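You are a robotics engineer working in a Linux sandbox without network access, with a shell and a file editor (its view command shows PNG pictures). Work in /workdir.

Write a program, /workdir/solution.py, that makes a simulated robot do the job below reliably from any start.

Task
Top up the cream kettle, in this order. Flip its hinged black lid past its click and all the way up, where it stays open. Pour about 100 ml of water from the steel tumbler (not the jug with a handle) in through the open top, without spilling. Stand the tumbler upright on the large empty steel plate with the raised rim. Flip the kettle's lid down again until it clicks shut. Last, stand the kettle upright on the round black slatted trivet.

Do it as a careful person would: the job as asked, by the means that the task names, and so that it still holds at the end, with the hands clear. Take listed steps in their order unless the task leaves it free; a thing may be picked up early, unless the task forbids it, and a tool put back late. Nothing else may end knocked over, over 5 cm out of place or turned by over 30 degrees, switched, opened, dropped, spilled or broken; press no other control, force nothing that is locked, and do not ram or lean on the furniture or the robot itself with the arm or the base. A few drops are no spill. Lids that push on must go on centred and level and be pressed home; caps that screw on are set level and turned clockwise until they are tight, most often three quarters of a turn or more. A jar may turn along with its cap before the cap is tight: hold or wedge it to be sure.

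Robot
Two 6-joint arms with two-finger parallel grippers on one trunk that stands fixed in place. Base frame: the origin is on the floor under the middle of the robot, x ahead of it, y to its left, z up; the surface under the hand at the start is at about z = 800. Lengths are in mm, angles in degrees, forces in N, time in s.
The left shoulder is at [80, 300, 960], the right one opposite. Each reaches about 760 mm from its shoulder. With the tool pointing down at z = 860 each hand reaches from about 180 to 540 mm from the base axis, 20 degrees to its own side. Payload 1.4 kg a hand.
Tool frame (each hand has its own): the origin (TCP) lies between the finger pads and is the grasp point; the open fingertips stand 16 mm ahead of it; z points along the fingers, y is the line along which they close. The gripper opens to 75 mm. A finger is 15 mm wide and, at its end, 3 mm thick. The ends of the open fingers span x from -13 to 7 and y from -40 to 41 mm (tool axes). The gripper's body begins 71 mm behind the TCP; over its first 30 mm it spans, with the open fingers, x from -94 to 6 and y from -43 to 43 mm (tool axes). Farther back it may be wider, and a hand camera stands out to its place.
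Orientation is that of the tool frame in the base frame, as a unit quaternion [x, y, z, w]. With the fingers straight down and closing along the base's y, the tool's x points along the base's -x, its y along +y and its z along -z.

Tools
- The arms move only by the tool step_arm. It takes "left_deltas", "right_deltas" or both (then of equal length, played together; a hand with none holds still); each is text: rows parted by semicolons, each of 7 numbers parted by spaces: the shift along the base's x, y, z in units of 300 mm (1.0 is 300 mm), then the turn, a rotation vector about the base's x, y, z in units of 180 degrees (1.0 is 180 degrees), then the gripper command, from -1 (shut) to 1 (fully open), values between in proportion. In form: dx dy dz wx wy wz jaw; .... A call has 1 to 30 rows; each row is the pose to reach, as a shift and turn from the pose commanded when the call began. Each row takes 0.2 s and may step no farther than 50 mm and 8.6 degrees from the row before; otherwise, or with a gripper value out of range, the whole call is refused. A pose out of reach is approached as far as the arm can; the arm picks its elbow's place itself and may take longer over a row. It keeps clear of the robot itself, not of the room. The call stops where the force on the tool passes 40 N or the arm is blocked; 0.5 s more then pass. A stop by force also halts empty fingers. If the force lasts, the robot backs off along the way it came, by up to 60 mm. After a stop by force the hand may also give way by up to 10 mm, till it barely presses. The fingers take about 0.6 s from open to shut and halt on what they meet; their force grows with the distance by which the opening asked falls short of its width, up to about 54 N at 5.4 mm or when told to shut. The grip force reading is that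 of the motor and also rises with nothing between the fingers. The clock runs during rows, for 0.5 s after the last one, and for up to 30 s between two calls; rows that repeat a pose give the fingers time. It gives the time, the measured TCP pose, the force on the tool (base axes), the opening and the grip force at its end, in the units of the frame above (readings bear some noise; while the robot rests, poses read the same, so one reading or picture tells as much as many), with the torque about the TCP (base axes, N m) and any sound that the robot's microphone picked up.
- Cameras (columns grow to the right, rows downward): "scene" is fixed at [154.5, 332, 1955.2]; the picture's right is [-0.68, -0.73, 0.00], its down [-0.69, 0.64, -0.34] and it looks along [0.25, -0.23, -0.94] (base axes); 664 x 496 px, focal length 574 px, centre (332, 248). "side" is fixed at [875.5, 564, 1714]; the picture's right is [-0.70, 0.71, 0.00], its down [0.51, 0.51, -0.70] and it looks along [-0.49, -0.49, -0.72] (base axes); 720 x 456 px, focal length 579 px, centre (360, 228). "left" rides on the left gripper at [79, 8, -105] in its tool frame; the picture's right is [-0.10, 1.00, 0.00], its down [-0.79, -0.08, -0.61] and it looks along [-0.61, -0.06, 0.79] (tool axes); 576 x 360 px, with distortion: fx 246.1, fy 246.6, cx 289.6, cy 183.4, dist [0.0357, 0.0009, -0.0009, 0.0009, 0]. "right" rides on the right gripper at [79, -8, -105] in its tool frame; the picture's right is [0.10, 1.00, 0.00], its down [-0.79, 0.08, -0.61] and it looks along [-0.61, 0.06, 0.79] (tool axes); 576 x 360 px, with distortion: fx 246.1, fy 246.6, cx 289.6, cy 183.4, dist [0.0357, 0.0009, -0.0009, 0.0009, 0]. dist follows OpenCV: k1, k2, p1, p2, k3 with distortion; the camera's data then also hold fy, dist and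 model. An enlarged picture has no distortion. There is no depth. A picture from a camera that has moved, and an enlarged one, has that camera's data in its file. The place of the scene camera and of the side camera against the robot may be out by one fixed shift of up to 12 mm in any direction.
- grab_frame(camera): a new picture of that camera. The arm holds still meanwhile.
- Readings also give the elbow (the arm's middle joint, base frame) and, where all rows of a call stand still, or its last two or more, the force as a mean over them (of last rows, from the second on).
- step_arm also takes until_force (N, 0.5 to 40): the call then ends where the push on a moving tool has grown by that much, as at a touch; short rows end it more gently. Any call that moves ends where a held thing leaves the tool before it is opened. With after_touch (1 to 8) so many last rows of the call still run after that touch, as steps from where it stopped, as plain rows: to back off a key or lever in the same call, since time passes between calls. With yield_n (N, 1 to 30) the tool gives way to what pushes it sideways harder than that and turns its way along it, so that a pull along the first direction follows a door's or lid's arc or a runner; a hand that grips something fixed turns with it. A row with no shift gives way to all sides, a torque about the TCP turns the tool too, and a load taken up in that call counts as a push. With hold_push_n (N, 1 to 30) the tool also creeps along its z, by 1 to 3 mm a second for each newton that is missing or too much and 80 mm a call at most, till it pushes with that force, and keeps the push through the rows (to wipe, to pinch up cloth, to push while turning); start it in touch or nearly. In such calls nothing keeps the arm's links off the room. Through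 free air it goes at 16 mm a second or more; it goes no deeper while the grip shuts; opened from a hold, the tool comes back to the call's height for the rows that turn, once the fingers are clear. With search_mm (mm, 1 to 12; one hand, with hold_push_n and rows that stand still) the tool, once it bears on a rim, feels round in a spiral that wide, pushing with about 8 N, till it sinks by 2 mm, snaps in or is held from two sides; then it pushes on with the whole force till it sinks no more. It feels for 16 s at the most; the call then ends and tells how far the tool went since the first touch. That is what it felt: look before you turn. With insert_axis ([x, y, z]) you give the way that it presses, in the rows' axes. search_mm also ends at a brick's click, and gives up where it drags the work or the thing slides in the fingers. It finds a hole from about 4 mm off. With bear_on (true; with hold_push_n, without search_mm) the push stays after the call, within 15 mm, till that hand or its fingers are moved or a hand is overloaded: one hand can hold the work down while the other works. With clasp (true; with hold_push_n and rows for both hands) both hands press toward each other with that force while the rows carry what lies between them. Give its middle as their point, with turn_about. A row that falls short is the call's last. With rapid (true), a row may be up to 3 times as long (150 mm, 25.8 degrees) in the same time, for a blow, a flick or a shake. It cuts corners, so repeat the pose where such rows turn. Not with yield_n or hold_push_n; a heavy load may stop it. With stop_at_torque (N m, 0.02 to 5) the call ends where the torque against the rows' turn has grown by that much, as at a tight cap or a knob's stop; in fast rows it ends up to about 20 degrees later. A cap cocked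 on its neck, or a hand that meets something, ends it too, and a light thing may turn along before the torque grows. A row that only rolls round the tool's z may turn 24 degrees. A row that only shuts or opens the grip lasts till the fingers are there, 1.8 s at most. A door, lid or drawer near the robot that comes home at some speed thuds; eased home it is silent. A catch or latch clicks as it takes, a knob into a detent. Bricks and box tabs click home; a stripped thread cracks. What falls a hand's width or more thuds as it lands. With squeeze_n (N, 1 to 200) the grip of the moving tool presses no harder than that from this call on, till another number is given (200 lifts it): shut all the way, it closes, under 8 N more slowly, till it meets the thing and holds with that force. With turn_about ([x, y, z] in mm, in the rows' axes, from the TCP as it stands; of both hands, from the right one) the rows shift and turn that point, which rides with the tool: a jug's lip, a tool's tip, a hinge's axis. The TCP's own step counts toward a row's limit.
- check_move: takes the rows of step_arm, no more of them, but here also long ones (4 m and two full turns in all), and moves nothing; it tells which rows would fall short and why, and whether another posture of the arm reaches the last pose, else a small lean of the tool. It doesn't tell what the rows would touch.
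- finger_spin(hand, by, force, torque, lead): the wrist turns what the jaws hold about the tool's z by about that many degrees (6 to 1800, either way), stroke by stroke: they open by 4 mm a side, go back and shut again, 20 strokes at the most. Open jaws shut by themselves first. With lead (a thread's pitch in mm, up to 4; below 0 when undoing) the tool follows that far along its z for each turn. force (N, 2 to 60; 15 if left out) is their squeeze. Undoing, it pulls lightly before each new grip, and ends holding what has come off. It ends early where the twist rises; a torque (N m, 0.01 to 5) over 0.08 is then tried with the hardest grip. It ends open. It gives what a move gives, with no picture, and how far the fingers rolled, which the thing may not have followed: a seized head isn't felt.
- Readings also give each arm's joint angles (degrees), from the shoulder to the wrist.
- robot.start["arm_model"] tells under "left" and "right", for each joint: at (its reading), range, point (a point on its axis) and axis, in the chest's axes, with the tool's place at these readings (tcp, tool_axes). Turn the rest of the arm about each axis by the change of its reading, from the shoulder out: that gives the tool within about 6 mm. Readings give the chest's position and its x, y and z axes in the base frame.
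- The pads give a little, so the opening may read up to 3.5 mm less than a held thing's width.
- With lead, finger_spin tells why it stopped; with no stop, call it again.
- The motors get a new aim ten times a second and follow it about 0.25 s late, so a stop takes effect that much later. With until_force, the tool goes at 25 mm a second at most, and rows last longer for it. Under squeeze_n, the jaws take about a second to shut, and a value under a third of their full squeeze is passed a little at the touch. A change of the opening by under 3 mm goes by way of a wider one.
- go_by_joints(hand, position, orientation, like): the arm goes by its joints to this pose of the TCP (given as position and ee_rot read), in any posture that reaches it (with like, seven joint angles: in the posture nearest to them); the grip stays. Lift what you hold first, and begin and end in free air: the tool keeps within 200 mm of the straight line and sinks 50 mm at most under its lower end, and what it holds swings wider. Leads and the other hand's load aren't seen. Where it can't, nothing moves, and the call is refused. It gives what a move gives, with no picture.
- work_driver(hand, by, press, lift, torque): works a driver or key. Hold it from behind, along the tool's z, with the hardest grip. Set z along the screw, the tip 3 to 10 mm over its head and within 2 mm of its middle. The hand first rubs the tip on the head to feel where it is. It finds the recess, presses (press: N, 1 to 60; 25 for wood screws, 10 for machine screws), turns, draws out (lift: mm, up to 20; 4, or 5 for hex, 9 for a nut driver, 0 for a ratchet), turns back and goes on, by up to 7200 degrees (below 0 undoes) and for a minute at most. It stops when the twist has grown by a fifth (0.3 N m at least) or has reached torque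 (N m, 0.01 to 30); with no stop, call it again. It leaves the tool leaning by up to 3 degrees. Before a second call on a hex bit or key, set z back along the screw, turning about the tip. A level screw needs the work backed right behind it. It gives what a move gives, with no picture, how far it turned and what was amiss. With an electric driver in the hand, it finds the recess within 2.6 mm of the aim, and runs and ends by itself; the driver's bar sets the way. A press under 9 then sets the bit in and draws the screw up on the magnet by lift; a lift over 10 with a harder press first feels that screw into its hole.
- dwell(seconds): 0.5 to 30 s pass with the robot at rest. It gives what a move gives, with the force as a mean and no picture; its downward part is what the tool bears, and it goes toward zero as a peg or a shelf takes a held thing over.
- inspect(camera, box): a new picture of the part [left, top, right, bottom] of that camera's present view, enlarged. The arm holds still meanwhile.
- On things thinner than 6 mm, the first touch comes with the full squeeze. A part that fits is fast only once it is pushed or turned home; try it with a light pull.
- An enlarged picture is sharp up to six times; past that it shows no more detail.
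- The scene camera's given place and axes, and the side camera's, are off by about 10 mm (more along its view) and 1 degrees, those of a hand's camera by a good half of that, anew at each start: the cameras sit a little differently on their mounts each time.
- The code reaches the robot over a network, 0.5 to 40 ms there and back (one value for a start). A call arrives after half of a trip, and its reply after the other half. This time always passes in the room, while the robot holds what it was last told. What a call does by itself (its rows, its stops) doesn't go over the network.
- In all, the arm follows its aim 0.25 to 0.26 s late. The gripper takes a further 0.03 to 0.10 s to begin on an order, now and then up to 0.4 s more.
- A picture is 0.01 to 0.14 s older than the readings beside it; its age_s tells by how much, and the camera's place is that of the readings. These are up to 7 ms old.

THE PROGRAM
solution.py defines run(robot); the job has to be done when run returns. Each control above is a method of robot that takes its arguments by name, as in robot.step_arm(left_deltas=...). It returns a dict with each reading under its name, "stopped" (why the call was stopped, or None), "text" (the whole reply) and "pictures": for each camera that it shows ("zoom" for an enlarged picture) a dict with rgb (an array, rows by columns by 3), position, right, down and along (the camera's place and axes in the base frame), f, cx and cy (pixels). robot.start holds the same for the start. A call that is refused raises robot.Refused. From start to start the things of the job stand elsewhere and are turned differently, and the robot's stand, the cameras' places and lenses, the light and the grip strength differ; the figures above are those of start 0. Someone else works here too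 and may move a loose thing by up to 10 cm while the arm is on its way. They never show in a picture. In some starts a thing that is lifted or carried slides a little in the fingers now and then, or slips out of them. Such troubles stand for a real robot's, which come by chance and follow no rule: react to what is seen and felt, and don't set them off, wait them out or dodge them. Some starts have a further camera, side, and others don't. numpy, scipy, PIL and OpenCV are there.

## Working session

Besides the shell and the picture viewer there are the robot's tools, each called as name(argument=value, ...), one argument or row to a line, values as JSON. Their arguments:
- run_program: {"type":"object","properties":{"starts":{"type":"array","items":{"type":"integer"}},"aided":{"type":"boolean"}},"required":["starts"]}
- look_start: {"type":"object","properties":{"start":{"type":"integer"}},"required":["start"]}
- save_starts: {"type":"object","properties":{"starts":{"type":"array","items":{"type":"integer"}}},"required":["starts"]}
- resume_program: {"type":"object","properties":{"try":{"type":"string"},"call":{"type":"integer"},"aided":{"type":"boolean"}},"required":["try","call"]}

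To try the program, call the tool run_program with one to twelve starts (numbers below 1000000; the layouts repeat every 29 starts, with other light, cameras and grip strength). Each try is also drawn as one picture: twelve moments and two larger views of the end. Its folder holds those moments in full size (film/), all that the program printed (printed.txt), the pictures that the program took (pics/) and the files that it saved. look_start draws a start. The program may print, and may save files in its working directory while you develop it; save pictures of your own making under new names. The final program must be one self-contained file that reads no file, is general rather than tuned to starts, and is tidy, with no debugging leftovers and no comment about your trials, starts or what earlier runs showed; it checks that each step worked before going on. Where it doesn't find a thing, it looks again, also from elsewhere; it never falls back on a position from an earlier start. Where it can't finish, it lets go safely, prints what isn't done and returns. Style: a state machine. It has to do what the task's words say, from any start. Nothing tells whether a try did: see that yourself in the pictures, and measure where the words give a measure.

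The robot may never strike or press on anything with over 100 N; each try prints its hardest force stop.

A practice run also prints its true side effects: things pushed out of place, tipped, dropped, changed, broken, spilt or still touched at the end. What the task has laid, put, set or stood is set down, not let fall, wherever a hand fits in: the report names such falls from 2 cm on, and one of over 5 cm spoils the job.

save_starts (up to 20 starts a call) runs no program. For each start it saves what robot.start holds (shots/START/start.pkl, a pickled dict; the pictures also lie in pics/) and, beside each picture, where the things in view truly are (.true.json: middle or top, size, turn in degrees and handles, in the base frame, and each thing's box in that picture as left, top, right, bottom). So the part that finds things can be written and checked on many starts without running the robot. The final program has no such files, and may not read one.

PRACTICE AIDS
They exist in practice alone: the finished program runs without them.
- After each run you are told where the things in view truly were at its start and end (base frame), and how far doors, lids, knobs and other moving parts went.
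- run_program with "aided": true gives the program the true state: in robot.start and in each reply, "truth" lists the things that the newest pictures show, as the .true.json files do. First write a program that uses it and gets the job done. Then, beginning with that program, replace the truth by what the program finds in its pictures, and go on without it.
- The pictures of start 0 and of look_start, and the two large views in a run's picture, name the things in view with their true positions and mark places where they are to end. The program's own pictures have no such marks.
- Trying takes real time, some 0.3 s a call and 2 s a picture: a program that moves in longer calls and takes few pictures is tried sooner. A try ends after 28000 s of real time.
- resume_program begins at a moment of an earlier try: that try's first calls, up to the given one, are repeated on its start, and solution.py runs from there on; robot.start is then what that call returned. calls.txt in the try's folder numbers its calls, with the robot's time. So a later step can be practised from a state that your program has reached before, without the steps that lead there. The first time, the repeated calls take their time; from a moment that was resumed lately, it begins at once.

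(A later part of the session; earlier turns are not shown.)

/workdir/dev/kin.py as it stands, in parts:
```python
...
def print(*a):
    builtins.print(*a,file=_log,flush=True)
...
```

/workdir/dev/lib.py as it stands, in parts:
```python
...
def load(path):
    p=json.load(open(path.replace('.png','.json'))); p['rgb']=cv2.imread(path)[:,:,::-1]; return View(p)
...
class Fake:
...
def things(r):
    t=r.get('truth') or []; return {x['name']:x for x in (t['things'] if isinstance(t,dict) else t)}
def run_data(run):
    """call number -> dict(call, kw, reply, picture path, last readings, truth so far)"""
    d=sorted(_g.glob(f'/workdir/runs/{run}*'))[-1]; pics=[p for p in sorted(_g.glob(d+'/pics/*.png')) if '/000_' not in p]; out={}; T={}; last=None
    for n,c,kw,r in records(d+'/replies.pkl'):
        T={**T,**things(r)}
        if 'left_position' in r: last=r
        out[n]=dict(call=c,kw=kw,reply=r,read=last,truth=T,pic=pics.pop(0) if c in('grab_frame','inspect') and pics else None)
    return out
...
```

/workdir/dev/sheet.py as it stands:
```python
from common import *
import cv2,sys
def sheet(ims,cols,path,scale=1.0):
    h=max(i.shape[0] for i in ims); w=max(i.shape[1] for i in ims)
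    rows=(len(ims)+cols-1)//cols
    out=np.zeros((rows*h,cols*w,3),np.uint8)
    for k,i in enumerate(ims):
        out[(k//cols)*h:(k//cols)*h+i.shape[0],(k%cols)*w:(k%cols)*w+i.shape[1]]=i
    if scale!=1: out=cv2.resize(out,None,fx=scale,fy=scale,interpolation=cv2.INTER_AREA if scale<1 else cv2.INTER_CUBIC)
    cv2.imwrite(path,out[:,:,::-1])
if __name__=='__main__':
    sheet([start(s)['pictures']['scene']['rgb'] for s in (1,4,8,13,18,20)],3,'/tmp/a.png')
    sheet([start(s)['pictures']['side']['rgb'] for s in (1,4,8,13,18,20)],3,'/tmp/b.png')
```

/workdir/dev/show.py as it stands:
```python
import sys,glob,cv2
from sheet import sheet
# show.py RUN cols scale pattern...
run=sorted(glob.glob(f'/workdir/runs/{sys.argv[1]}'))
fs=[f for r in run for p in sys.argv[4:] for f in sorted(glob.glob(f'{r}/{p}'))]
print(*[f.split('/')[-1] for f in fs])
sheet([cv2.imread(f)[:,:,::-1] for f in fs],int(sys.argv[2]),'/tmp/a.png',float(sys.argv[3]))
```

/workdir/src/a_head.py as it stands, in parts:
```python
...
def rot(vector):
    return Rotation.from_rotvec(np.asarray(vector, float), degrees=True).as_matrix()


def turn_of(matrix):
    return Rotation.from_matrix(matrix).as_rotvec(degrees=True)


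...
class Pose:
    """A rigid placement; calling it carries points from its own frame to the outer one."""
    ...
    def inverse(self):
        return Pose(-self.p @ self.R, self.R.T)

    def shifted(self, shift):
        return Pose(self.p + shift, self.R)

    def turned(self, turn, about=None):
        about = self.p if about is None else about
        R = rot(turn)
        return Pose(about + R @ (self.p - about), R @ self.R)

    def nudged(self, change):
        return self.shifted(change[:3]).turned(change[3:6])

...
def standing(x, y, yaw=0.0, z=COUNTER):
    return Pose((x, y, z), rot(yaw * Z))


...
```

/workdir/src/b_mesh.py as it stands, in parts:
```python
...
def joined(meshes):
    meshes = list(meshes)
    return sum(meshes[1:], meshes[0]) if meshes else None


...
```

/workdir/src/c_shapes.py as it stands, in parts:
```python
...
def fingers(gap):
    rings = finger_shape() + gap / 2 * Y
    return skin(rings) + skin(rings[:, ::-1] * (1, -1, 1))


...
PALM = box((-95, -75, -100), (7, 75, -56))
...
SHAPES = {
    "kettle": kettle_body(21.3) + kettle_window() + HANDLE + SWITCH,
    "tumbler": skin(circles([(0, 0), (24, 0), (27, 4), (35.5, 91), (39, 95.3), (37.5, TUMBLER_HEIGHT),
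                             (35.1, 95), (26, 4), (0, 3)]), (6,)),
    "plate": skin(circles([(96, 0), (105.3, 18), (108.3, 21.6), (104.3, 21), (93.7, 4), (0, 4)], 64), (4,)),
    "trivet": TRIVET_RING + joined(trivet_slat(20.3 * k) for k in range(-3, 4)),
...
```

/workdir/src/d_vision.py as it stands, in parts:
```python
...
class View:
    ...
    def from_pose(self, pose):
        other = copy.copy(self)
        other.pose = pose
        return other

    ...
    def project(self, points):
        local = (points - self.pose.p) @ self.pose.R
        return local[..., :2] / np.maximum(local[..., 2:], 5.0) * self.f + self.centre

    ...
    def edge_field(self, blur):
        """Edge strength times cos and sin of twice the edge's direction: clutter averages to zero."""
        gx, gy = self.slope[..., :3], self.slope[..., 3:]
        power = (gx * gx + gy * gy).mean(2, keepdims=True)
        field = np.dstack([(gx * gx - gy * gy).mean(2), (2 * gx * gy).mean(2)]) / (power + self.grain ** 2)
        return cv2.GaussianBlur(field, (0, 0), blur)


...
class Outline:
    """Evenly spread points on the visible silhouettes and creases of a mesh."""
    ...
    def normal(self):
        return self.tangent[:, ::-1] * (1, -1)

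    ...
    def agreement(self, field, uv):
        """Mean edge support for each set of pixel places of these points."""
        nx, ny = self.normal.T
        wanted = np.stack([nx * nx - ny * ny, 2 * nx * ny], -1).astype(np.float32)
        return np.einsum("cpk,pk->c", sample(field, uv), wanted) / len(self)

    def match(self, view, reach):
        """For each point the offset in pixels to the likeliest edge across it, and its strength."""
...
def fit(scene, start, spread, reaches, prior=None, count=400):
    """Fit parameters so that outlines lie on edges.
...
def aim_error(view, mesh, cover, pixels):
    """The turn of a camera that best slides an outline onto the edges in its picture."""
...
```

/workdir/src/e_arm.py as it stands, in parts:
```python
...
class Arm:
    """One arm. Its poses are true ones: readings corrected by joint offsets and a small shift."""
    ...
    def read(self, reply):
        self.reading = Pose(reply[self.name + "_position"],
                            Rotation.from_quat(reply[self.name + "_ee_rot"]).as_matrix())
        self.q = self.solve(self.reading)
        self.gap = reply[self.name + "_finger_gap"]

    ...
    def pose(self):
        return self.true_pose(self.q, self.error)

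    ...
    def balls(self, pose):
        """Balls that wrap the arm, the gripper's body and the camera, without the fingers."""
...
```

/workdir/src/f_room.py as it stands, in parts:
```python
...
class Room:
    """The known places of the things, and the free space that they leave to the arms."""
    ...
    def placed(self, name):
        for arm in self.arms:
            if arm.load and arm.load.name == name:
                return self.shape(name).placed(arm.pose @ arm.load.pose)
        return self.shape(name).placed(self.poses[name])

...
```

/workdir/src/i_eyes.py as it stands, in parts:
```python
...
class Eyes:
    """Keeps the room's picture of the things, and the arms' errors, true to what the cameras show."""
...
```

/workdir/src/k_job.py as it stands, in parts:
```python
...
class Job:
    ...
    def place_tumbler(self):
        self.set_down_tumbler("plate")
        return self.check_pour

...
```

```bash
cd /workdir; cat src/h_search.py src/j_water.py; cat dev/again.py dev/lib.py
```

```text
# ---------------------------------------------------------------- finding things

ROUND_PART = {**SHAPES, "kettle": kettle_body(0.0) + skin(circles([(0, 200), (58, 200), (0, 210)])),
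              "trivet": TRIVET_RING}
KETTLE_BOUNDS = circles([(125, 20), (125, 185), (70, 300)], 12).reshape(-1, 3)
UPRIGHT = 2.0
YAWS = {"kettle": range(0, 360, 8), "trivet": range(0, 180, 6), "tumbler": [0], "plate": [0]}


def peaks(view, field, shape, count):
    """The places on the counter, within the arms' reach, where a round shape agrees best with the edges."""
    places, scores, shifts = [], [], grid(57, 3)
    for x, y in product(range(380, 750, 117), range(-470, 600, 117)):
        line = Outline(view, shape.placed(standing(x, y)), 160, border=-1000)
        if len(line) > 25:
            places.append(shifts + (x, y, COUNTER))
            scores.append(line.agreement(field, view.project(line.points + shifts[:, None])))
    if not places:
        return
    places, scores = np.vstack(places), np.concatenate(scores)
    for _ in range(count):
        best = places[scores.argmax()]
        scores[length(places - best) < 25] = -1
        yield best


def candidates(view, name, shape, cover=None):
    """Likely poses of a thing in a wide picture, the best first, each with its score."""
    field, shifts, found = view.edge_field(1.0), grid(8, 2), []
    for place in peaks(view, field, ROUND_PART[name], 5):
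        tries = []
        for yaw in YAWS[name]:
            pose = Pose(place, rot(yaw * Z))
            line = Outline(view, shape.placed(pose), 400, cover)
            if len(line) > 40:
                scores = line.agreement(field, view.project(line.points + shifts[:, None]))
                tries.append((scores.max() * len(line) / (len(line) + 60), pose.shifted(shifts[scores.argmax()])))
        found += sorted(tries, key=lambda one: -one[0])[:1]
    return sorted(found, key=lambda one: -one[0])


def likeliest(view, meshes, cover, slack):
    """The index of the mesh whose outline lies best on the edges, give or take so many mm."""
    field = view.edge_field(slack * view.scale(meshes[0].points.mean(0)))
    lines = [Outline(view, mesh, 500, cover) for mesh in meshes]
    return int(np.argmax([line.agreement(field, line.uv[None])[0] if len(line) > 20 else -1 for line in lines]))


def fit_standing(view, shape, pose, cover):
    """The pose, near the one given, in which a standing shape lies on the edges, and its support."""
    line, shifts = Outline(view, shape.placed(pose), 400, cover), grid(21, 1.5)
    if len(line) > 20:
        scores = line.agreement(view.edge_field(view.scale(pose.p)), view.project(line.points + shifts[:, None]))
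        pose = pose.shifted(shifts[np.argmax(scores - 0.002 * length(shifts))])
    x, support = fit(lambda x: [(view, shape.placed(slid(pose, x)), cover)], np.zeros(3), (8, 8, 4),
                     (6, 4, 3, 2, 1.5, 1.2), count=600)
    return slid(pose, x), support[0]


def fit_leaning(view, shape, pose, cover):
    """The like for a shape that may lean, from the pose that fits it best standing."""
    def leaning(x):
        return slid(pose, x).turned((*x[3:], 0), pose(150 * Z))

    x, support = fit(lambda x: [(view, shape.placed(leaning(x)), cover)], np.zeros(5), (8, 8, 4, 5, 5),
                     (14, 10, 8, 6, 4, 3, 2, 1.5, 1.2), count=600)
    return leaning(x), support[0]


def fit_pinched(view, pose, cover):
    """The pose of a tumbler that may have slid, swivelled or sagged in a pinch, how far it has, and the support."""
    shape, along, up = SHAPES["tumbler"], pose.R[:, 0], pose.R[:, 2]
    field = view.edge_field(1.2 * view.scale(pose(TUMBLER_HEIGHT / 2 * Z)))
    shifts = np.array([a * along - b * up for a, b in product(range(-6, 10, 3), np.arange(-6, 20, 1.5))]) * (1, 0, 1)

    def lying(x):
        return pose.turned(x[3] * along, 0 * Z).turned(x[4] * Y, 0 * Z).shifted(x[:3])

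    def guess(turns):
        line = Outline(view, shape.placed(lying([0, 0, 0, *turns])), 300, cover)
        scores = line.agreement(field, view.project(line.points + shifts[:, None]))
        scores -= 0.002 * np.hypot(length(shifts), length(turns))
        return scores.max(), [*shifts[scores.argmax()], *turns]

    guesses = sorted(map(guess, product(range(-6, 10, 3), range(-20, 17, 4))), reverse=True)[:4]
    fits = [fit(lambda x: [(view, shape.placed(lying(x)), cover)], x, (5, 2, 5, 3, 5), (4, 3, 2, 1.5, 1.2), count=600)
            for _, x in guesses]
    x, support = max(fits, key=lambda one: one[1][0] - 0.002 * length(one[0]))
    note("pinched", x); note_fit("load", [(view, shape.placed(lying(x)), cover)])  #D
    return lying(x), max(-x[:3] @ up, length(x[3:])), support[0]


def lid_angle(view, kettle, expected, cover):
    """The lid's angle, judged by the edges that the rest of the kettle does not account for."""
    body = SHAPES["kettle"].placed(kettle)
    scale = view.scale(kettle(HINGE))
    field, taken = view.edge_field(scale), cKDTree(Outline(view.unhidden(), body, 1200).uv)

    def evidence(angle):
        line = Outline(view, LID.placed(kettle @ lid_pose(angle)), 500, cover + body)
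        line.keep(taken.query(line.uv)[0] > 4 * scale)
        if len(line) < 20:
            return 0.0
        seen = line.agreement(field, line.uv + scale * grid(1.5, 1.5)[:, None, :2]).max()
        return seen * len(line) / (len(line) + 15) + 0.1 * (angle in (0, LID_OPEN))

    scores = {angle: evidence(angle) for angle in np.arange(0.0, LID_OPEN + 1, 2)}
    return max(scores, key=scores.get) if max(scores.values()) > 0.25 else expected


def fit_kettle(view, pose, lid, cover, any_turn):
    """The kettle's pose, its support and its lid's angle."""
    def refit(pose, lid):
        pose, _ = fit_standing(view, kettle_shape(lid), pose, cover)
        lid = lid_angle(view, pose, lid, cover)
        return (*fit_standing(view, kettle_shape(lid), pose, cover), lid)

    best = refit(pose, lid)
    if any_turn and best[1] < 0.78:
        ways = [(best[0].turned(yaw * Z), angle) for yaw in range(0, 360, 5) for angle in (0.0, LID_OPEN)]
        other = refit(*ways[likeliest(view, [kettle_shape(angle).placed(way) for way, angle in ways], cover, 2.5)])
        if other[1] > best[1] + 0.05:
            best = other
    leaning, support = fit_leaning(view, kettle_shape(lid), best[0], cover)
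    note("lean", leaning.tilt, support - best[1]) if leaning.tilt > 1 else None  #D
    if leaning.tilt > UPRIGHT and support > best[1] + 0.04:
        return leaning, support, lid_angle(view, leaning, lid, cover)
    return best


def hanging_feet(view, trivet, cover):
    """The directions of those of the trivet's feet that stand on or beyond a straight edge of the counter."""
    feet, field = [heading(trivet.yaw + angle) for angle in TRIVET_FEET], view.edge_field(1.0)
    hidden = cv2.convexHull(view.project(cover.points).astype(np.int32))
    for thickness in (cv2.FILLED, 15):
        cv2.drawContours(field, [hidden], 0, (0, 0), thickness)
    for outward in (-X, -Y, Y):
        foot, along = max(feet, key=lambda foot: foot @ outward), np.cross(Z, outward)
        insets = np.arange(45, TRIVET_FOOT_RADIUS * foot @ outward + 2, 0.5)[:, None, None] * outward
        scores = []
        for side in (1, -1):
            uv = view.project(trivet.p + insets + np.arange(80, 125, 2)[:, None] * side * along)
            du, dv = unit(uv[0, -1] - uv[0, 0])
            scores.append((sample(field, uv) @ (dv * dv - du * du, -2 * du * dv)).mean(1).max())
        note("edge", outward, np.array(scores) * 100)  #D
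        if max(scores) > 0.35:
            yield foot


# ---------------------------------------------------------------- water

PORTION = 100.0


def water_volume(level, tilt=0.0):
    """Millilitres in the tumbler when, so tilted, the water stands at a level on its low side."""
    z = np.arange(3.25, TUMBLER_HEIGHT, 0.5)
    r = inner_radius(z)
    reach = (inner_radius(level) + (z - level) / max(np.tan(np.radians(tilt)), 0.007)) / r
    angle = np.arccos(np.clip(reach, -1, 1))
    return np.sum(r ** 2 * (angle - np.sin(angle) * np.cos(angle))) * 0.5 / 1000


def tumbler_weight(volume):
    return 0.8 + volume / 100


def inner_radius(z):
    return np.interp(z, (4, 95), (26.0, 35.1))


def tilt_keeping(volume):
    """The tilt at which so much water just stays in the tumbler."""
    tilts = np.arange(88.0, 0, -2)
    return np.interp(volume, [water_volume(TUMBLER_HEIGHT, tilt) for tilt in tilts], tilts)


def water_level(view, tumbler):
    """The level at which the pale water most clearly ends at the wall, and how clearly (1 at most)."""
    levels = np.arange(8, 90, 0.5)
    rings = tumbler(circles(np.c_[inner_radius(levels), levels], 180))
    to_rim = (tumbler.p[2] + TUMBLER_HEIGHT - rings[..., 2:]) / (view.pose.p[2] - rings[..., 2:])
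    shown = length((rings + to_rim * (view.pose.p - rings) - tumbler.p)[..., :2]) < 34
    uv = view.project(rings)
    outward = (sample(view.slope, uv)[..., 2::3] * unit(uv - uv.mean(1, keepdims=True))).sum(2)
    clearness = (np.tanh(-outward / view.grain) * shown).sum(1) / np.maximum(shown.sum(1), 30)
    clearness = ndimage.gaussian_filter1d(clearness, 1.0)
    note("levels", [(float(levels[i]), round(float(clearness[i]), 2)) for i in np.argsort(-clearness) if clearness[i] == clearness[max(i - 5, 0):i + 6].max()][:4])  #D
    return levels[clearness.argmax()], clearness.max()


# again.py RUN [last call]: feed a run's recorded replies to the present practice build; log in /tmp/again/RUN/log.txt
import sys,os,glob,json,cv2,pickle
d='/workdir/runs/'+sys.argv[1]; last=int(sys.argv[2]) if len(sys.argv)>2 else 10**6
out='/tmp/again/'+sys.argv[1]; os.makedirs(out,exist_ok=True); os.chdir(out); os.system('rm -f *')
recs=[]; f=open(d+'/replies.pkl','rb')
while True:
    try: recs.append(pickle.load(f))
    except EOFError: break
def pic(p):
    j=json.load(open(p[:-3]+'json')); j['rgb']=cv2.imread(p)[:,:,::-1]; return j
pics=[p for p in sorted(glob.glob(d+'/pics/*.png')) if '/000_' not in p]
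class Robot:
    class Refused(Exception): pass
    start={**recs[0][3],'pictures':{p.split('_')[-1][:-4]:pic(p) for p in glob.glob(d+'/pics/000_*.png')}}; n=0
    def __getattr__(s,name):
        def call(**kw):
            Robot.n+=1
            if Robot.n>=min(len(recs),last+1) or recs[Robot.n][1]!=name: print('ends at',Robot.n,name); sys.exit()
            r=dict(recs[Robot.n][3])
            if name in('inspect','grab_frame'): r['pictures']={'zoom' if name=='inspect' else kw['camera']:pic(pics.pop(0))}
            return r
        return call
exec(compile(open('/workdir/solution.py').read(),'solution.py','exec')); run(Robot())
import glob as _g, json, sys, time, os, pickle
for _f in sorted(_g.glob('/workdir/src/[a-y]_*.py')):
    exec(compile(open(_f).read(),_f,'exec'))
from common import truth, start
from sheet import sheet
np.set_printoptions(precision=1,suppress=True,linewidth=170)
def load(path):
    p=json.load(open(path.replace('.png','.json'))); p['rgb']=cv2.imread(path)[:,:,::-1]; return View(p)
def true_kettle(T):
    l=T['kettle lid']; k=T['kettle']
    P=[l['pivot'],k['handles'][0],k['centre']]; Q=[(60.7,0),(124.2,0),(30.2,0)]
    if abs(l['now'])<0.1: P+=[l['centre'],l['handles'][0]]; Q+=[(2.2,0),(-13.8,0)]
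    yaw=np.degrees(np.arctan2(-l['axis'][0],l['axis'][1])); yaw+=0.5*wrap(k['yaw']-yaw)
    c=np.mean([np.array(p)-q[0]*heading(yaw) for p,q in zip(P,Q)],0)
    return standing(c[0],c[1],yaw,k['foot_top_z'][0])
def true_pose(T,n):
    if n=='kettle': return true_kettle(T)
    t=T[{'tumbler':'steel tumbler','plate':'rimmed steel plate'}.get(n,n)]
    return standing(*t['centre'][:2],t['yaw'],t['foot_top_z'][0])
def draw(view,meshes,k=1,cover=None,count=900,gain=1.0):
    im=cv2.resize(view.rgb,None,fx=k,fy=k,interpolation=cv2.INTER_CUBIC)
    if gain!=1: im=(255*(im/255.)**(1/gain)).astype(np.uint8)
    for m in meshes if isinstance(meshes,(list,tuple)) else [meshes]:
        for u,v in (Outline(view,m,count,cover).uv+0.5)*k-0.5:
            im[int(round(v)),int(round(u))]=(0,255,0)
    return im
def nudge(pose,x): return Pose(pose.p+x[:3],rot(x[3:6])@pose.R)
def shift_align(view,mesh,px=150,blur=2.5):
    o=Outline(view,mesh,300); F=view.edge_field(blur)
    g=np.arange(-px,px+1,2.); D=np.stack(np.meshgrid(g,g),-1).reshape(-1,2)
    sc=o.agreement(F,o.uv[None]+D[:,None]); d=D[sc.argmax()]
    c=o.uv.mean(0); r=lambda uv: unit(view.pose.R@np.append((uv-view.centre)/view.f,1))
    return np.degrees(np.cross(r(c+d),r(c))),sc.max()
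def data(s,tag=''): return [d for d in pickle.load(open(f'/workdir/runs/008_start{s}/data.pkl','rb')) if tag in d['tag']]
class Fake:
    def __init__(s,st): s.start=st
def note_move(*a): pass
def note(*a):
    if os.environ.get('V'): print(*a)
def note_fit(*a): pass
def note_pose(*a): pass
def records(path):
    out=[]; f=open(path,'rb')
    while True:
        try: out.append(pickle.load(f))
        except EOFError: return out
def things(r):
    t=r.get('truth') or []; return {x['name']:x for x in (t['things'] if isinstance(t,dict) else t)}
def run_data(run):
    """call number -> dict(call, kw, reply, picture path, last readings, truth so far)"""
    d=sorted(_g.glob(f'/workdir/runs/{run}*'))[-1]; pics=[p for p in sorted(_g.glob(d+'/pics/*.png')) if '/000_' not in p]; out={}; T={}; last=None
    for n,c,kw,r in records(d+'/replies.pkl'):
        T={**T,**things(r)}
        if 'left_position' in r: last=r
        out[n]=dict(call=c,kw=kw,reply=r,read=last,truth=T,pic=pics.pop(0) if c in('grab_frame','inspect') and pics else None)
    return out
def read_pose(r,h): return Pose(r[h+'_position'],Rotation.from_quat(r[h+'_ee_rot']).as_matrix())
def kettle_points(T):
    l=T['kettle lid']; k=T['kettle']
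    return np.array([l['pivot'],k['handles'][0],l['handles'][0],l['centre'],np.array(l['pivot'])+150*np.array(l['axis']),np.array(l['pivot'])-150*np.array(l['axis'])],float)
_KP=np.mean([true_kettle(truth(s)).inverse()(kettle_points(truth(s))) for s in range(12)],0)
def full_kettle(T):
    P=kettle_points(T); R=Rotation.align_vectors(P-P.mean(0),_KP-_KP.mean(0))[0].as_matrix()
    return Pose(P.mean(0)-R@_KP.mean(0),R)
```

```bash
cd /workdir/dev; ./py show.py '035_start5' 2 1.2 'f02[579]_camera0.png' 'f021_camera0.png'; cd ..; dev/lg 035 "offsets|camera" 150;  dev/lg 028 "offsets" 150
```

```text
f025_camera0.png f027_camera0.png f029_camera0.png f021_camera0.png
## 035_start1
[17 28s] camera left [ 3.6 3.8 -7.9 0. 3.7 -0.3] [68.8]
[19 33s] camera left [ 2.9 7.9 0.2 1.5 3.2 -0.6] [64.]
[21 37s] camera left [ 7. 10.4 -3.7 2.4 3.9 -0.9] [56.8]
[23 41s] offsets left [ 1.3 1.8 -1.4 3.3 1.7 1.2 1.7 -0.4 0.6] rest [0.3 0.6 0.4 0.8 1.6 1.6]
[25 47s] camera right [ 0.8 -0.2 -5.3 1.9 3.4 -0.6] [55.2]
[27 51s] camera right [ 7.6 -5. -2.7 0.5 2.4 0.7] [60.8]
[29 56s] camera right [ 7. 2.7 2. -0.3 3.9 -1.6] [57.4]
[31 59s] offsets right [-1.1 1.5 -1.2 2.4 -1.9 0.3 2.2 0.8 0.7] rest [0.2 0.8 1.2 4.2 3.3 5.3]
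## 035_start10
[17 28s] camera left [-4.7 3.3 -3.5 -1. 3.4 0.9] [57.6]
[19 33s] camera left [-0.9 8.5 0.5 -0.4 3.6 0.5] [67.7]
[21 37s] camera left [ 5.4 10.8 -0. 0.4 3.8 -0.2] [57.8]
[23 40s] offsets left [ 1.6 1. -0.9 2.9 2.4 -0. 0.9 -0.2 0.3] rest [0.7 0.3 0.6 0.9 0.9 1.4]
[25 46s] camera right [-1.8 0.8 0.4 -0.6 0.9 -0.9] [56.8]
[27 51s] camera right [-0.3 2.1 0.8 -1.1 -0.1 -0.8] [63.3]
[29 55s] camera right [ 3.9 8.6 -2.1 -1.1 -0.1 -2.4] [57.1]
[31 58s] offsets right [-0. 0.2 -0.2 0.7 1. 0.5 1. 1.4 0.3] rest [0.4 0.4 1.4 2.2 1.4 1.8]
## 035_start20
[17 31s] camera left [-1.4 0. 0.5 3.5 0.3 1.1] [79.3]
[19 36s] camera left [ 2.1 -0.9 0.6 3.9 -0.6 0.2] [73.5]
[21 40s] camera left [ 5. 2.9 -5.1 3.2 -1.3 0.2] [55.2]
[23 44s] offsets left [-0.7 1.6 -1.8 2.1 -3.3 0.6 0.5 -0.3 0.4] rest [0.3 0.1 0.5 0.9 1.9 0.9]
[25 50s] camera right [ 2.1 -0.8 2.7 -0.9 -5. 2.4] [64.5]
[27 55s] camera right [ 2.6 3.2 4.6 0.3 -1.5 1.8] [61.9]
[29 59s] camera right [-7.6 2.1 3.6 0.1 -0.8 2.5] [70.9]
[31 62s] offsets right [-0.1 -0.5 -0.2 -1.3 -1.2 -2.6 -2.2 0.2 -0.1] rest [0.2 1.5 1. 0.5 1.8 3.9]
## 035_start27
[17 30s] camera left [-6.1 2.1 0. -1.1 0.3 1.3] [82.1]
[19 35s] camera left [-3.4 -2.3 0.1 -1.2 0.7 0.8] [72.8]
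[21 39s] camera left [ 2.6 0.4 4.7 -1. 1.7 -0.3] [60.1]
[23 42s] offsets left [ 0.7 0.2 -0.3 -0.1 1.5 -0.4 -1.4 0.2 -0. ] rest [0.3 0.6 1. 1. 1.7 2.4]
[25 48s] camera right [ 1.2 2.4 5.5 -1.3 -4.1 2.3] [69.]
[27 53s] camera right [-4.4 0.8 6.1 -0.7 -1. 2.5] [55.5]
[29 57s] camera right [-5.8 -2.1 4.1 -1. 0.5 3.2] [62.1]
[31 60s] offsets right [-0.3 0. -0.5 -0.5 -1.1 -3.6 -3.8 0.5 -0.1] rest [0.5 1. 0.9 1.5 2.6 5.4]
## 035_start5
[17 31s] camera left [ 2.9 4.7 -5.9 0.8 3. 0.3] [65.7]
[19 35s] camera left [ 2.9 7. 0.3 1.8 1.9 -0.1] [60.4]
[21 39s] camera left [ 5.8 3.9 -5.7 3. 1.8 0.3] [65.1]
[23 43s] offsets left [ 1. 1.2 -0.9 2.6 0.5 0.8 1. -0.8 0.4] rest [0.3 0.6 0.2 0.9 1.6 1.7]
[25 49s] camera right [-6. -6.9 4. 1.3 -0.8 -2.1] [60.6]
[27 53s] camera right [ 5.3 2.5 -5.1 3. -3.5 -1.8] [51.6]
[29 57s] camera right [ 5.1 2.4 -6.4 2.7 -4.4 -1.2] [40.4]
[31 60s] offsets right [ 0.3 -1. -0.3 -2.2 0.2 3.4 -0.4 -1.4 0.1] rest [0.6 0.8 0.9 7.2 0.9 5.6]
## 035_start8
[17 31s] camera left [-6.5 3.5 5.2 -0.8 -0.8 1.6] [70.2]
[19 36s] camera left [-9.2 -7.2 2.3 -2. -0.5 2.1] [76.5]
[21 40s] camera left [-6. -6.6 9.5 -3.4 -0. 1.1] [68.]
[23 43s] offsets left [-0.5 -0.5 -0.1 -1.3 -0. -2.5 -3.2 1. -0.3] rest [0.4 0.6 0.3 1.4 2.3 7.1]
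[25 49s] camera right [-2. -1. -7.4 1.2 3.6 -2. ] [67.2]
[27 54s] camera right [-1.5 0.6 1.8 -0. 2.2 -2.6] [79.6]
[29 58s] camera right [-0.5 0.1 -2.4 -1. 0.4 -2.4] [56.6]
[31 61s] offsets right [-0.4 1. -0.9 2. 0.6 2.2 0.9 -0.1 0.2] rest [0.5 0.6 0.2 3.1 2.2 4.2]
## 028_start10
[23 40s] offsets left [ 1.8 1.2 -1.3 3.1 2.4 0.4 0.2 -0.6 0.3] rest [0.4 0.1 0.3 1.1 0.9 1.1]
[31 58s] offsets right [ 0.1 0.4 -0.5 0.8 1.1 0.4 0.9 1.1 0.3] rest [0.6 0.2 0.3 1.6 1.3 1.7]
## 028_start17
[23 43s] offsets left [ 0.4 0.2 -0.1 0.5 0.6 3.2 0.2 -1.6 0.1] rest [0.5 0.4 0.8 1.1 1.2 1.1]
[31 61s] offsets right [-1.2 0.5 0.4 0.9 -1.4 -1. 1.5 1. 0.1] rest [0.4 0.4 0.1 0.5 0.7 3.4]
## 028_start28
[23 39s] offsets left [ 0. 0. 0.4 0.1 -0.7 2.4 0.4 -0.4 -0. ] rest [0.3 1. 0.2 1. 1.1 0.7]
[31 57s] offsets right [ 0. -0.7 0.2 -0.6 0.8 4.2 -0.8 0.1 -0.2] rest [0.5 0.1 0.3 1.8 0.5 0.9]
## 028_start4
[23 42s] offsets left [ 0.7 0.5 0. 1.1 -0.4 -1.1 0.5 -0.9 0.1] rest [0.2 0.6 0.2 1.1 1.1 1.3]
[31 60s] offsets right [-0.1 0.5 -0.2 0.8 0.2 -2. -0.3 1.1 -0.1] rest [1.2 0.8 0.9 1.3 1.7 5.9]
## 028_start6
[23 42s] offsets left [ 0.8 -0.1 -0.3 0.3 1.2 -2.1 -0.3 -0. 0.2] rest [1. 0.4 0.2 1.3 0.6 1.4]
[31 60s] offsets right [-0.1 0.4 -0.7 0.9 0.3 1.1 0. 0.6 0.2] rest [0.2 0.2 0.2 0.3 1.3 0.9]
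## 028_start8
[23 42s] offsets left [-0.5 -0.7 0.2 -1.6 0. -2.6 -3.3 1. -0.3] rest [0.2 0.5 0.3 1.5 2.5 7.2]
[31 60s] offsets right [-0.4 1. -1. 2.1 0.6 2.1 1. -0.1 0.2] rest [0.6 0.7 0.3 2.6 2.3 4.8]
```

View /tmp/a.png

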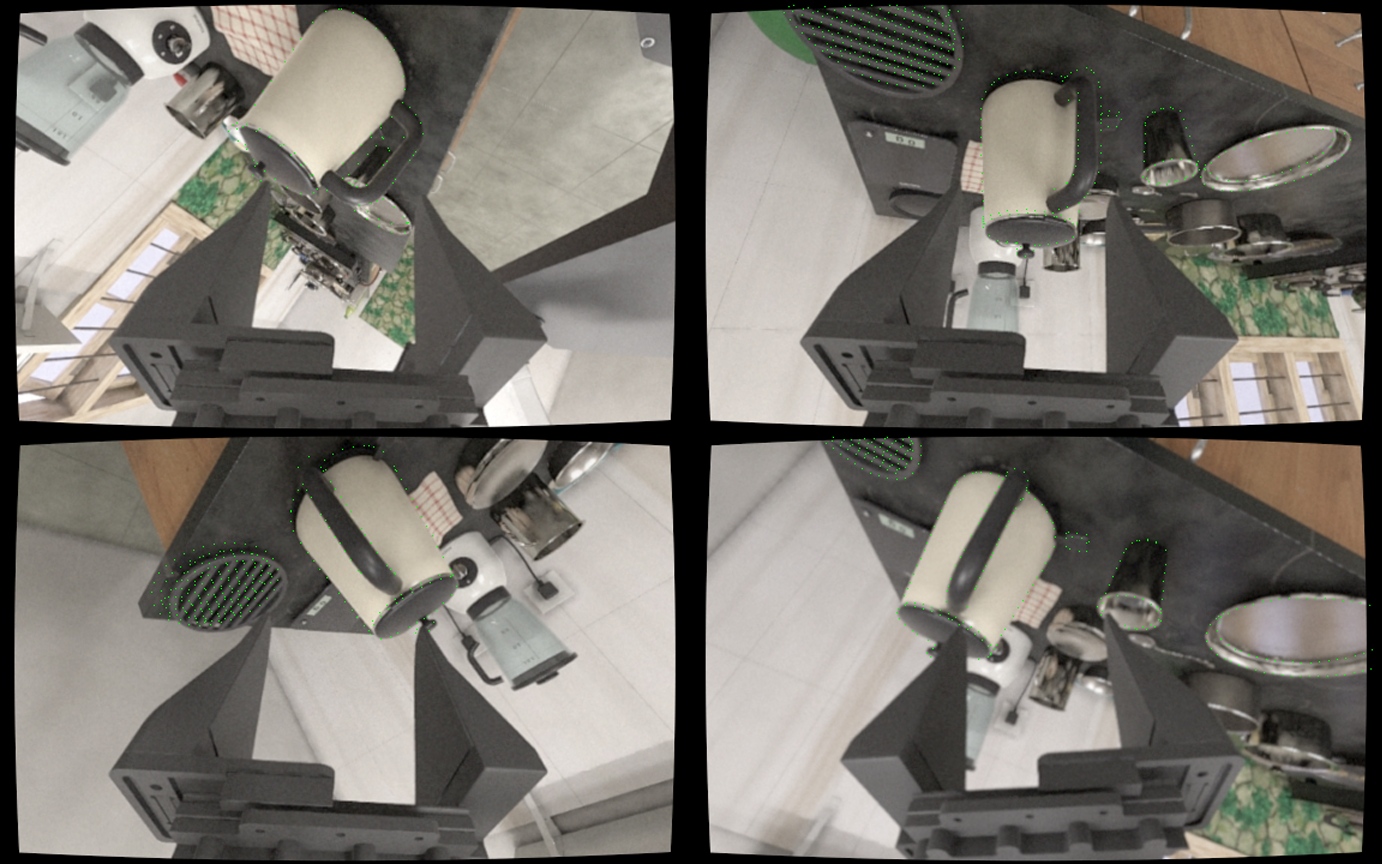

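```bash
cd /workdir; ls runs | tr '\n' ' '; grep -vE "   mv " runs/035_start5/log.txt | sed -n 1,22p | cut -c1-130; cat dev/py dev/common.py; cat src/b_mesh.py | head -40
```

```text
003_start13 003_start20 004_start13 005_start0 006_start14 006_start5 007_start3 008_start22 008_start38 008_start4 008_start9 009_start1 009_start8 010_start24 011_start24 012_start24 013_start24 014_start24 015_start24 016_start24 017_start24 018_start24 019_start24 020_start24 021_start24 022_start24 023_start24 024_start0 024_start1 024_start14 024_start20 024_start28 024_start8 025_start0 026_start1 026_start17 026_start26 026_start4 026_start8 026_start9 027_start26 027_start4 028_start10 028_start17 028_start28 028_start4 028_start6 028_start8 029_start28 029_start8 029_start9 030_start9 031_start9 032_start8 032_start9 033_start14 033_start4 034_start8 035_start1 035_start10 035_start20 035_start27 035_start5 035_start8 [0 0s] ===== survey
[6 10s] mount [ 11.    4.2 -14.1  -0.3  -0.1   0.2] [94.8 83. ]
[10 14s] mount [ 3.9  1.3 -5.5  0.3 -0.3 -0. ] [97.1 94.3]
[11 14s] candidate kettle 0.4
[12 14s] measure kettle [ 555.8 -127.8  800.   172.7    0. ] lid 0.0 sup 0.75 share 1.0 TRUE [ 551.1 -127.8  800.   172.     0.   
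[12 14s] candidate tumbler 0.54
[13 14s] measure tumbler [498.9  66.6 800.   -0.7   0. ] lid 0.0 sup 0.93 share 1.0 TRUE [496.  65. 800. -20.   0.]
[13 14s] candidate plate 0.58
[14 14s] measure plate [502.1 314.4 800.    1.    0. ] lid 0.0 sup 0.85 share 1.0 TRUE [499. 311. 800.   7.   0.]
[14 14s] candidate trivet 0.62
[15 14s] measure trivet [ 490.3 -335.2  800.    88.9    0. ] lid 0.0 sup 0.92 share 1.0 TRUE [ 487. -334.  800.   89.    0.]
[15 14s] survey [-11.3   0.5 -15.2   0.    0.    0.3] [85.1 78.6 91.5 87.3 93.5]
[15 14s]    kettle [ 552.9 -127.9  800.   172.8    0. ] TRUE [ 551.1 -127.8  800.   172.     0.    -0. ]
[15 14s]    tumbler [496.7  65.2 800.   -0.9   0. ] TRUE [496.  65. 800. -20.   0.]
[15 14s]    plate [499.4 311.8 800.    0.8   0. ] TRUE [499. 311. 800.   7.   0.]
[15 14s]    trivet [ 487.9 -334.3  800.    88.9    0. ] TRUE [ 487. -334.  800.   89.    0.]
[15 14s] ===== calibrate
[17 31s] camera left [ 2.9  4.7 -5.9  0.8  3.   0.3] [65.7]
[19 35s] camera left [ 2.9  7.   0.3  1.8  1.9 -0.1] [60.4]
[21 39s] camera left [ 5.8  3.9 -5.7  3.   1.8  0.3] [65.1]
[23 43s] measure kettle [ 552.9 -127.8  800.   172.8    0. ] lid 0.0 sup 0.83 share 1.0 TRUE [ 551.1 -127.8  800.   172.     0.   
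[23 43s] offsets left [ 1.   1.2 -0.9  2.6  0.5  0.8  1.  -0.8  0.4] rest [0.3 0.6 0.2 0.9 1.6 1.7]
#!/bin/bash
PYTHONPATH=/workdir/dev:$PYTHONPATH exec python3 "$@"
import json, pickle, glob, numpy as np, os
def truth(s):
    out={}
    for f in sorted(glob.glob(f'/workdir/shots/{s}/pics/*.true.json')):
        for t in json.load(open(f))['things']:
            out.setdefault(t['name'],t)
    return out
def start(s):
    return pickle.load(open(f'/workdir/shots/{s}/start.pkl','rb'))
# ---------------------------------------------------------------- meshes

@dataclass
class Mesh:
    """Quads, and for each edge its two ends, its two quads and whether it always shows."""
    points: np.ndarray
    quads: np.ndarray
    ends: np.ndarray
    sides: np.ndarray
    marked: np.ndarray

    def __add__(self, other):
        n, f = len(self.points), len(self.quads)
        return Mesh(np.vstack([self.points, other.points]), np.vstack([self.quads, other.quads + n]),
                    np.vstack([self.ends, other.ends + n]), np.vstack([self.sides, other.sides + f]),
                    np.concatenate([self.marked, other.marked]))

    def placed(self, pose):
        return replace(self, points=pose(self.points))


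def joined(meshes):
    meshes = list(meshes)
    return sum(meshes[1:], meshes[0]) if meshes else None


def skin(rings, marks=(), ribs=False):
    """The surface through closed rings of points; marked rings (and ribs) are visible creases."""
    n, m = rings.shape[:2]
    point = np.arange(n * m).reshape(n, m)
    beside = np.roll(point, -1, 1)
    quad = point[:-1]
    padded = np.vstack([quad[:1], quad, quad[-1:]])

    def table(*columns):
        return np.stack(columns, -1).reshape(-1, len(columns))

    return Mesh(rings.reshape(-1, 3).astype(float), table(point[:-1], beside[:-1], beside[1:], point[1:]),
                np.vstack([table(point, beside), table(point[:-1], point[1:])]),
                np.vstack([table(padded[:-1], padded[1:]), table(quad, np.roll(quad, 1, 1))]),
```

```bash
cd /workdir/dev; cat > looks.py <<'E'
# all hand-camera looks of the recorded runs, with what the program believed at that time
from lib import *
import re
def nums(s): return np.array([float(x) for x in s.split()])
def looks(run):
    d='/workdir/runs/'+run; D=run_data(run); st=D[0]['reply']; arms={h:Arm(Fake(st),h) for h in('left','right')}
    poses={}; lid=0.; out=[]; hands=['left','right']; state=''
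    for l in open(d+'/log.txt'):
        m=re.match(r'\[(\d+) \d+s\] (.*)',l)
        if not m: continue
        n=int(m[1]); t=m[2]; w=t.split(); B=[nums(x) for x in re.findall(r'\[([-\d. ]+)\]',t)]
        if w[0]=='=====': state=w[1]
        if w[0]=='mount' and hands:
            a=arms[hands.pop(0)]; a.mount=(a.first_reading.inverse()@load(f'{d}/pics/000_{a.name}.png').pose).nudged(B[0])
        if w[0] in SHAPES: poses[w[0]]=standing(B[0][0],B[0][1],B[0][3],B[0][2])
        if w[0]=='measure' and state in('assess','check_pour'):
            poses[w[1]]=standing(B[0][0],B[0][1],B[0][3],B[0][2]); lid=float(w[w.index('lid')+1]); tilt=B[0][4] if w[1]=='kettle' else 0
        if w[0]=='offsets': arms[w[1]].error=arms[w[1]].offsets=B[0]
        if w[0] in('camera','sight') and D[n]['pic']:
            for a in arms.values(): a.read(D[n]['read'])
            room=Room([copy.copy(a) for a in arms.values()]); room.poses=dict(poses); room.lid=lid
            out.append(dict(run=run,n=n,kind=w[0],hand=w[1],name=w[2] if w[0]=='sight' else None,state=state,room=room,pic=D[n]['pic'],old=B,truth=D[n]['truth']))
    return out
def setup(o):
    room=o['room']; arm=[a for a in room.arms if a.name==o['hand']][0]
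    e=Eyes.__new__(Eyes); e.room=room; v=load(o['pic']).from_pose(arm.pose@arm.mount)
    v.balls=np.vstack([b.balls(b.pose) for b in room.arms if b is not arm])+(0,0,0,6)
    return e,arm,v
RUNS=[r for r in sorted(os.listdir('/workdir/runs')) if r[:3] in('024','026','027','028') or r[:3]>='035']
E
cat > /tmp/c1.py <<'E'
from looks import *
from multiprocessing import Pool
# reference: many starts
def ref(o):
    e,arm,view=setup(o); room=e.room
    hand=(fingers(arm.gap)+PALM).placed(arm.mount.inverse()); things=joined(room.placed(n) for n in room.poses)
    def scene(c):
        cam=view.pose.nudged(c); return [(view.from_pose(cam),things,hand.placed(cam))]
    rs=np.random.RandomState(0); res=[]
    for k in range(8):
        c0=np.append(rs.randn(3)*7,np.zeros(3)); c0[3:]=view.pose.R[:,2]*rs.randn()*3
        v=view.from_pose(view.pose.nudged(c0)); t=aim_error(v,room.placed('kettle'),hand.placed(v.pose),42); c0[3:]+=t
        c,s=fit(scene,c0,[8]*3+[4]*3,(8,6,4,3,2,2),c0,1200); res.append((s[0],c))
    res.sort(key=lambda r:-r[0]); return res
if __name__=='__main__':
    seen={}
    for r in RUNS: seen[r.split('_')[1]]=r
    L=[o for r in seen.values() for o in looks(r) if o['kind']=='camera']
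    t=time.time(); R=Pool(2).map(ref,L); print(time.time()-t,len(L))
    pickle.dump({(o['run'],o['n']):r[0] for o,r in zip(L,R)},open('/tmp/ref.pkl','wb'))
    for o,r in zip(L,R):
        if r[0][0]*100>o['old'][1][0]+3: print(o['run'],o['hand'],o['old'][0],o['old'][1],'->',r[0][1],np.array([x[0]*100 for x in r[:4]]))
E
OMP_NUM_THREADS=1 OPENBLAS_NUM_THREADS=1 ./py /tmp/c1.py
```

```text
55.660385847091675 78
024_start0 left [ 3.  -1.2  0.3  2.   0.7 -0.8] [69.3] -> [ 3.5 -1.2  0.1  1.9  0.7 -0.8] [72.8 72.6 72.6 71.9]
024_start0 left [ 1.7  8.  -4.6  2.  -0.4 -1. ] [60.4] -> [ 6.1  5.4  0.6  2.9  0.5 -1.3] [68.4 66.9 65.6 65.4]
024_start0 left [ 7.   4.2 -5.7  4.3  0.6 -0.9] [63.9] -> [ 9.8  4.1 -3.5  4.4  1.1 -0.9] [67.6 66.5 66.4 66.3]
024_start0 right [ 1.1 -1.   7.2  0.  -3.2  1.2] [71.6] -> [ 6.7 -2.1  8.5 -0.  -2.6  1.6] [76.1 73.8 73.7 72.6]
024_start0 right [-3.5  2.2  5.1  1.1 -1.1  1.6] [62.2] -> [-7.6  4.7  5.6  1.9 -1.1  0.6] [77.2 63.4 54.7 53.5]
024_start14 right [-1.   2.4 -4.6  2.8 -2.5 -1.2] [63.7] -> [-6.8  8.3  0.3  2.8 -1.8 -2.7] [70.4 64.1 64.  57.8]
024_start14 right [-1.1 -7.9  1.3  3.1 -2.   0.7] [51.3] -> [-3.  10.4  8.2  3.7 -1.1 -2.6] [70.8 63.3 52.2 50.5]
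035_start20 left [ 5.   2.9 -5.1  3.2 -1.3  0.2] [55.2] -> [ 4.2  2.3 -9.5  3.7 -1.4  0.1] [67.1 63.8 57.5 50.8]
035_start20 right [ 2.1 -0.8  2.7 -0.9 -5.   2.4] [64.5] -> [10.8 -5.6  8.4 -0.9 -4.   3.5] [70.1 64.9 64.5 63.9]
035_start20 right [ 2.6  3.2  4.6  0.3 -1.5  1.8] [61.9] -> [-0.6 -0.6  1.   0.  -2.5  2.4] [70.1 70.  70.  62.5]
028_start28 left [ 2.1  5.1 -5.4  1.9 -1.8 -1.9] [60.9] -> [ 5.5  4.8 -3.8  2.  -1.2 -2.1] [66.2 65.6 60.1 60. ]
028_start28 left [ 0.6  8.2 -1.6  1.8 -0.5 -1.3] [47.7] -> [ 2.3  3.  -6.9  3.4 -1.  -1.4] [68.6 54.1 52.6 47.8]
028_start28 right [-5.   7.7 -1.5  1.1 -1.8 -2.3] [49.6] -> [-1.4 10.5  0.   3.1 -1.3 -3.7] [78.3 64.9 55.1 51.6]
035_start8 right [-2.  -1.  -7.4  1.2  3.6 -2. ] [67.2] -> [-10.6   3.7  -6.8   1.2   3.5  -3.5] [71.7 69.9 69.6 69.5]
035_start8 right [-0.5  0.1 -2.4 -1.   0.4 -2.4] [56.6] -> [ 8.6  1.1  0.1 -0.2  1.3 -2.7] [75.6 75.  73.5 59.8]
028_start17 right [-0.   2.  -4.8  0.6  0.9  0. ] [65.7] -> [ 2.1  3.3 -3.1  0.3  1.1  0.2] [68.8 67.9 67.7 66. ]
028_start4 right [ 3.6  5.2  3.7 -2.  -0.7  1.6] [70.8] -> [ 5.9  6.2  4.9 -2.2 -0.5  1.9] [75.7 73.2 70.9 69.7]
028_start4 right [-6.2 -0.2  3.4 -1.6  0.5  0.6] [52.1] -> [ 3.5 -0.9  0.3 -2.1 -0.3  2.1] [68.5 61.7 61.4 56.4]
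028_start4 right [ 1.4  1.4  1.4 -2.4  1.2  0.7] [53.] -> [ 5.1  2.4 -1.  -2.9  0.7  0.9] [60.5 58.5 53.5 52.2]
026_start9 left [ 4.4 -2.  -2.1  4.   2.7 -0.1] [74.8] -> [ 4.8 -1.2 -2.5  3.9  2.7 -0.1] [78.1 73.7 72.1 71.8]
026_start9 left [ 5.7 12.5 -1.9  4.7  0.7 -1.1] [51.9] -> [10.7  9.2 -9.6  5.2  0.4 -0.7] [65.4 64.9 39.3 38.6]
026_start9 right [ 11.9 -12.3   0.4  -1.8   3.9   2. ] [56.5] -> [  2.4 -11.4  -3.8  -3.    2.6   2.1] [78.3 57.6 56.2 55.8]
035_start10 left [-4.7  3.3 -3.5 -1.   3.4  0.9] [57.6] -> [-4.1  7.  -5.9 -1.2  2.7  0.3] [64.  61.5 55.4 54.4]
035_start10 right [-1.8  0.8  0.4 -0.6  0.9 -0.9] [56.8] -> [ 0.6  2.3  1.4 -0.7  1.4 -0.9] [63.1 60.3 58.9 55.9]
035_start10 right [ 3.9  8.6 -2.1 -1.1 -0.1 -2.4] [57.1] -> [ 2.2  1.8 -3.9 -1.5 -0.4 -1. ] [64.9 62.7 61.8 58.3]
028_start6 left [-2.8 -6.2  3.1 -0.7  0.6  2. ] [58.6] -> [-5.5 -2.  -0.6 -1.9  0.5  2.3] [71.1 70.9 51.2 48.5]
035_start27 left [ 2.6  0.4  4.7 -1.   1.7 -0.3] [60.1] -> [-3.6 -2.9  0.7 -1.4  0.7  0.4] [67.5 62.6 60.9 60. ]
035_start27 right [-4.4  0.8  6.1 -0.7 -1.   2.5] [55.5] -> [-0.5 -3.2  2.3 -0.8 -1.6  3.4] [64.4 59.1 58.2 52. ]
035_start27 right [-5.8 -2.1  4.1 -1.   0.5  3.2] [62.1] -> [-8.8 -0.9  1.4 -1.3 -0.   3.2] [67.4 65.1 62.6 61.7]
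035_start5 right [-6.  -6.9  4.   1.3 -0.8 -2.1] [60.6] -> [-10.   -4.3   5.    1.2  -0.7  -2.9] [64.2 62.6 62.  61. ]
035_start5 right [ 5.3  2.5 -5.1  3.  -3.5 -1.8] [51.6] -> [-6.3  7.4  0.4  3.1 -2.3 -3.6] [64.8 57.9 55.7 52.4]
035_start5 right [ 5.1  2.4 -6.4  2.7 -4.4 -1.2] [40.4] -> [ 2.6  5.   6.5  4.  -2.7 -2.3] [59.9 57.8 41.7 40.4]
```

```bash
cd /workdir/dev; cat > /tmp/c2.py <<'E'
from looks import *
from multiprocessing import Pool
def search(view,mesh,cover,about,spread,N=2000,rounds=8,K=60,count=500,blur0=2.5,shrink=0.7,seed=0):
    line=Outline(view,mesh,count,cover); dice=np.random.default_rng(seed); spread=np.array(spread,float)
    best=np.zeros((1,6))
    for k in range(rounds):
        field=view.edge_field(max(blur0*shrink**k,0.9))
        tries=best[dice.integers(len(best),size=N)]+dice.normal(size=(N,6))*spread*shrink**k
        pts=(line.points-about)@rot(tries[:,3:]).transpose(0,2,1)+(about+tries[:,None,:3])
        sc=line.agreement(field,view.project(pts))
        best=tries[np.argsort(-sc)[:K]]
    return best[0]
def new(a):
    o,kw=a
    e,arm,view=setup(o); room=e.room; t0=time.process_time()
    hand=(fingers(arm.gap)+PALM).placed(arm.pose); things=joined(room.placed(n) for n in room.poses)
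    t=aim_error(view,room.placed('kettle'),hand,42); T0=Pose().turned(-t,view.pose.p)
    about=T0(room.poses['kettle'](100*Z))
    def T(x): return T0.turned(x[3:],about).shifted(x[:3])
    x=search(view,things.placed(T0),hand,about,[4]*3+[2]*3,**kw)
    x,s=fit(lambda x:[(view,things.placed(T(x)),hand)],x,[5]*3+[3]*3,(3,2,2),count=1200)
    cam=T(x).inverse()@view.pose
    return s[0],np.append(cam.p-view.pose.p,turn_of(cam.R@view.pose.R.T)),time.process_time()-t0
if __name__=='__main__':
    seen={}
    for r in RUNS: seen[r.split('_')[1]]=r
    L=[o for r in seen.values() for o in looks(r) if o['kind']=='camera']; ref=pickle.load(open('/tmp/ref.pkl','rb'))
    for kw in eval(sys.argv[1]):
        R=Pool(2).map(new,[(o,kw) for o in L]); d=np.array([100*(r[0]-ref[o['run'],o['n']][0]) for o,r in zip(L,R)])
        print(kw,'mean',d.mean().round(1),'worst',np.sort(d)[:7],'best',np.sort(d)[-4:],'minsup',np.sort([100*r[0] for r in R])[:3],'t',np.mean([r[2] for r in R]).round(2))
        pickle.dump({(o['run'],o['n']):r for o,r in zip(L,R)},open('/tmp/new.pkl','wb'))
E
export OMP_NUM_THREADS=1 OPENBLAS_NUM_THREADS=1; ./py /tmp/c2.py "[{},dict(count=1000),dict(count=1000,blur0=1.5),dict(count=1000,N=1000,K=30)]"
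```

```text
{} mean -0.7 worst [-17.7  -7.8  -6.9  -6.4  -5.8  -5.3  -4.9] best [ 3.8  5.7  7.4 10.2] minsup [29.5 30.9 32.6] t 0.41
{'count': 1000} mean -0.4 worst [-11.3  -9.5  -7.9  -7.6  -6.9  -5.3  -4.8] best [ 7.5  7.5 10.1 13.5] minsup [28.1 31.3 35.9] t 0.55
{'count': 1000, 'blur0': 1.5} mean -0.4 worst [-7.9 -7.2 -6.8 -6.8 -6.3 -5.3 -4.8] best [ 6.4  8.3 11.8 13.9] minsup [28.1 30.7 34.3] t 0.55
{'count': 1000, 'N': 1000, 'K': 30} mean -0.2 worst [-9.7 -8.1 -6.7 -6.6 -6.  -5.5 -4.8] best [ 7.9  7.9 11.3 11.7] minsup [28.2 30.7 39.3] t 0.41
```

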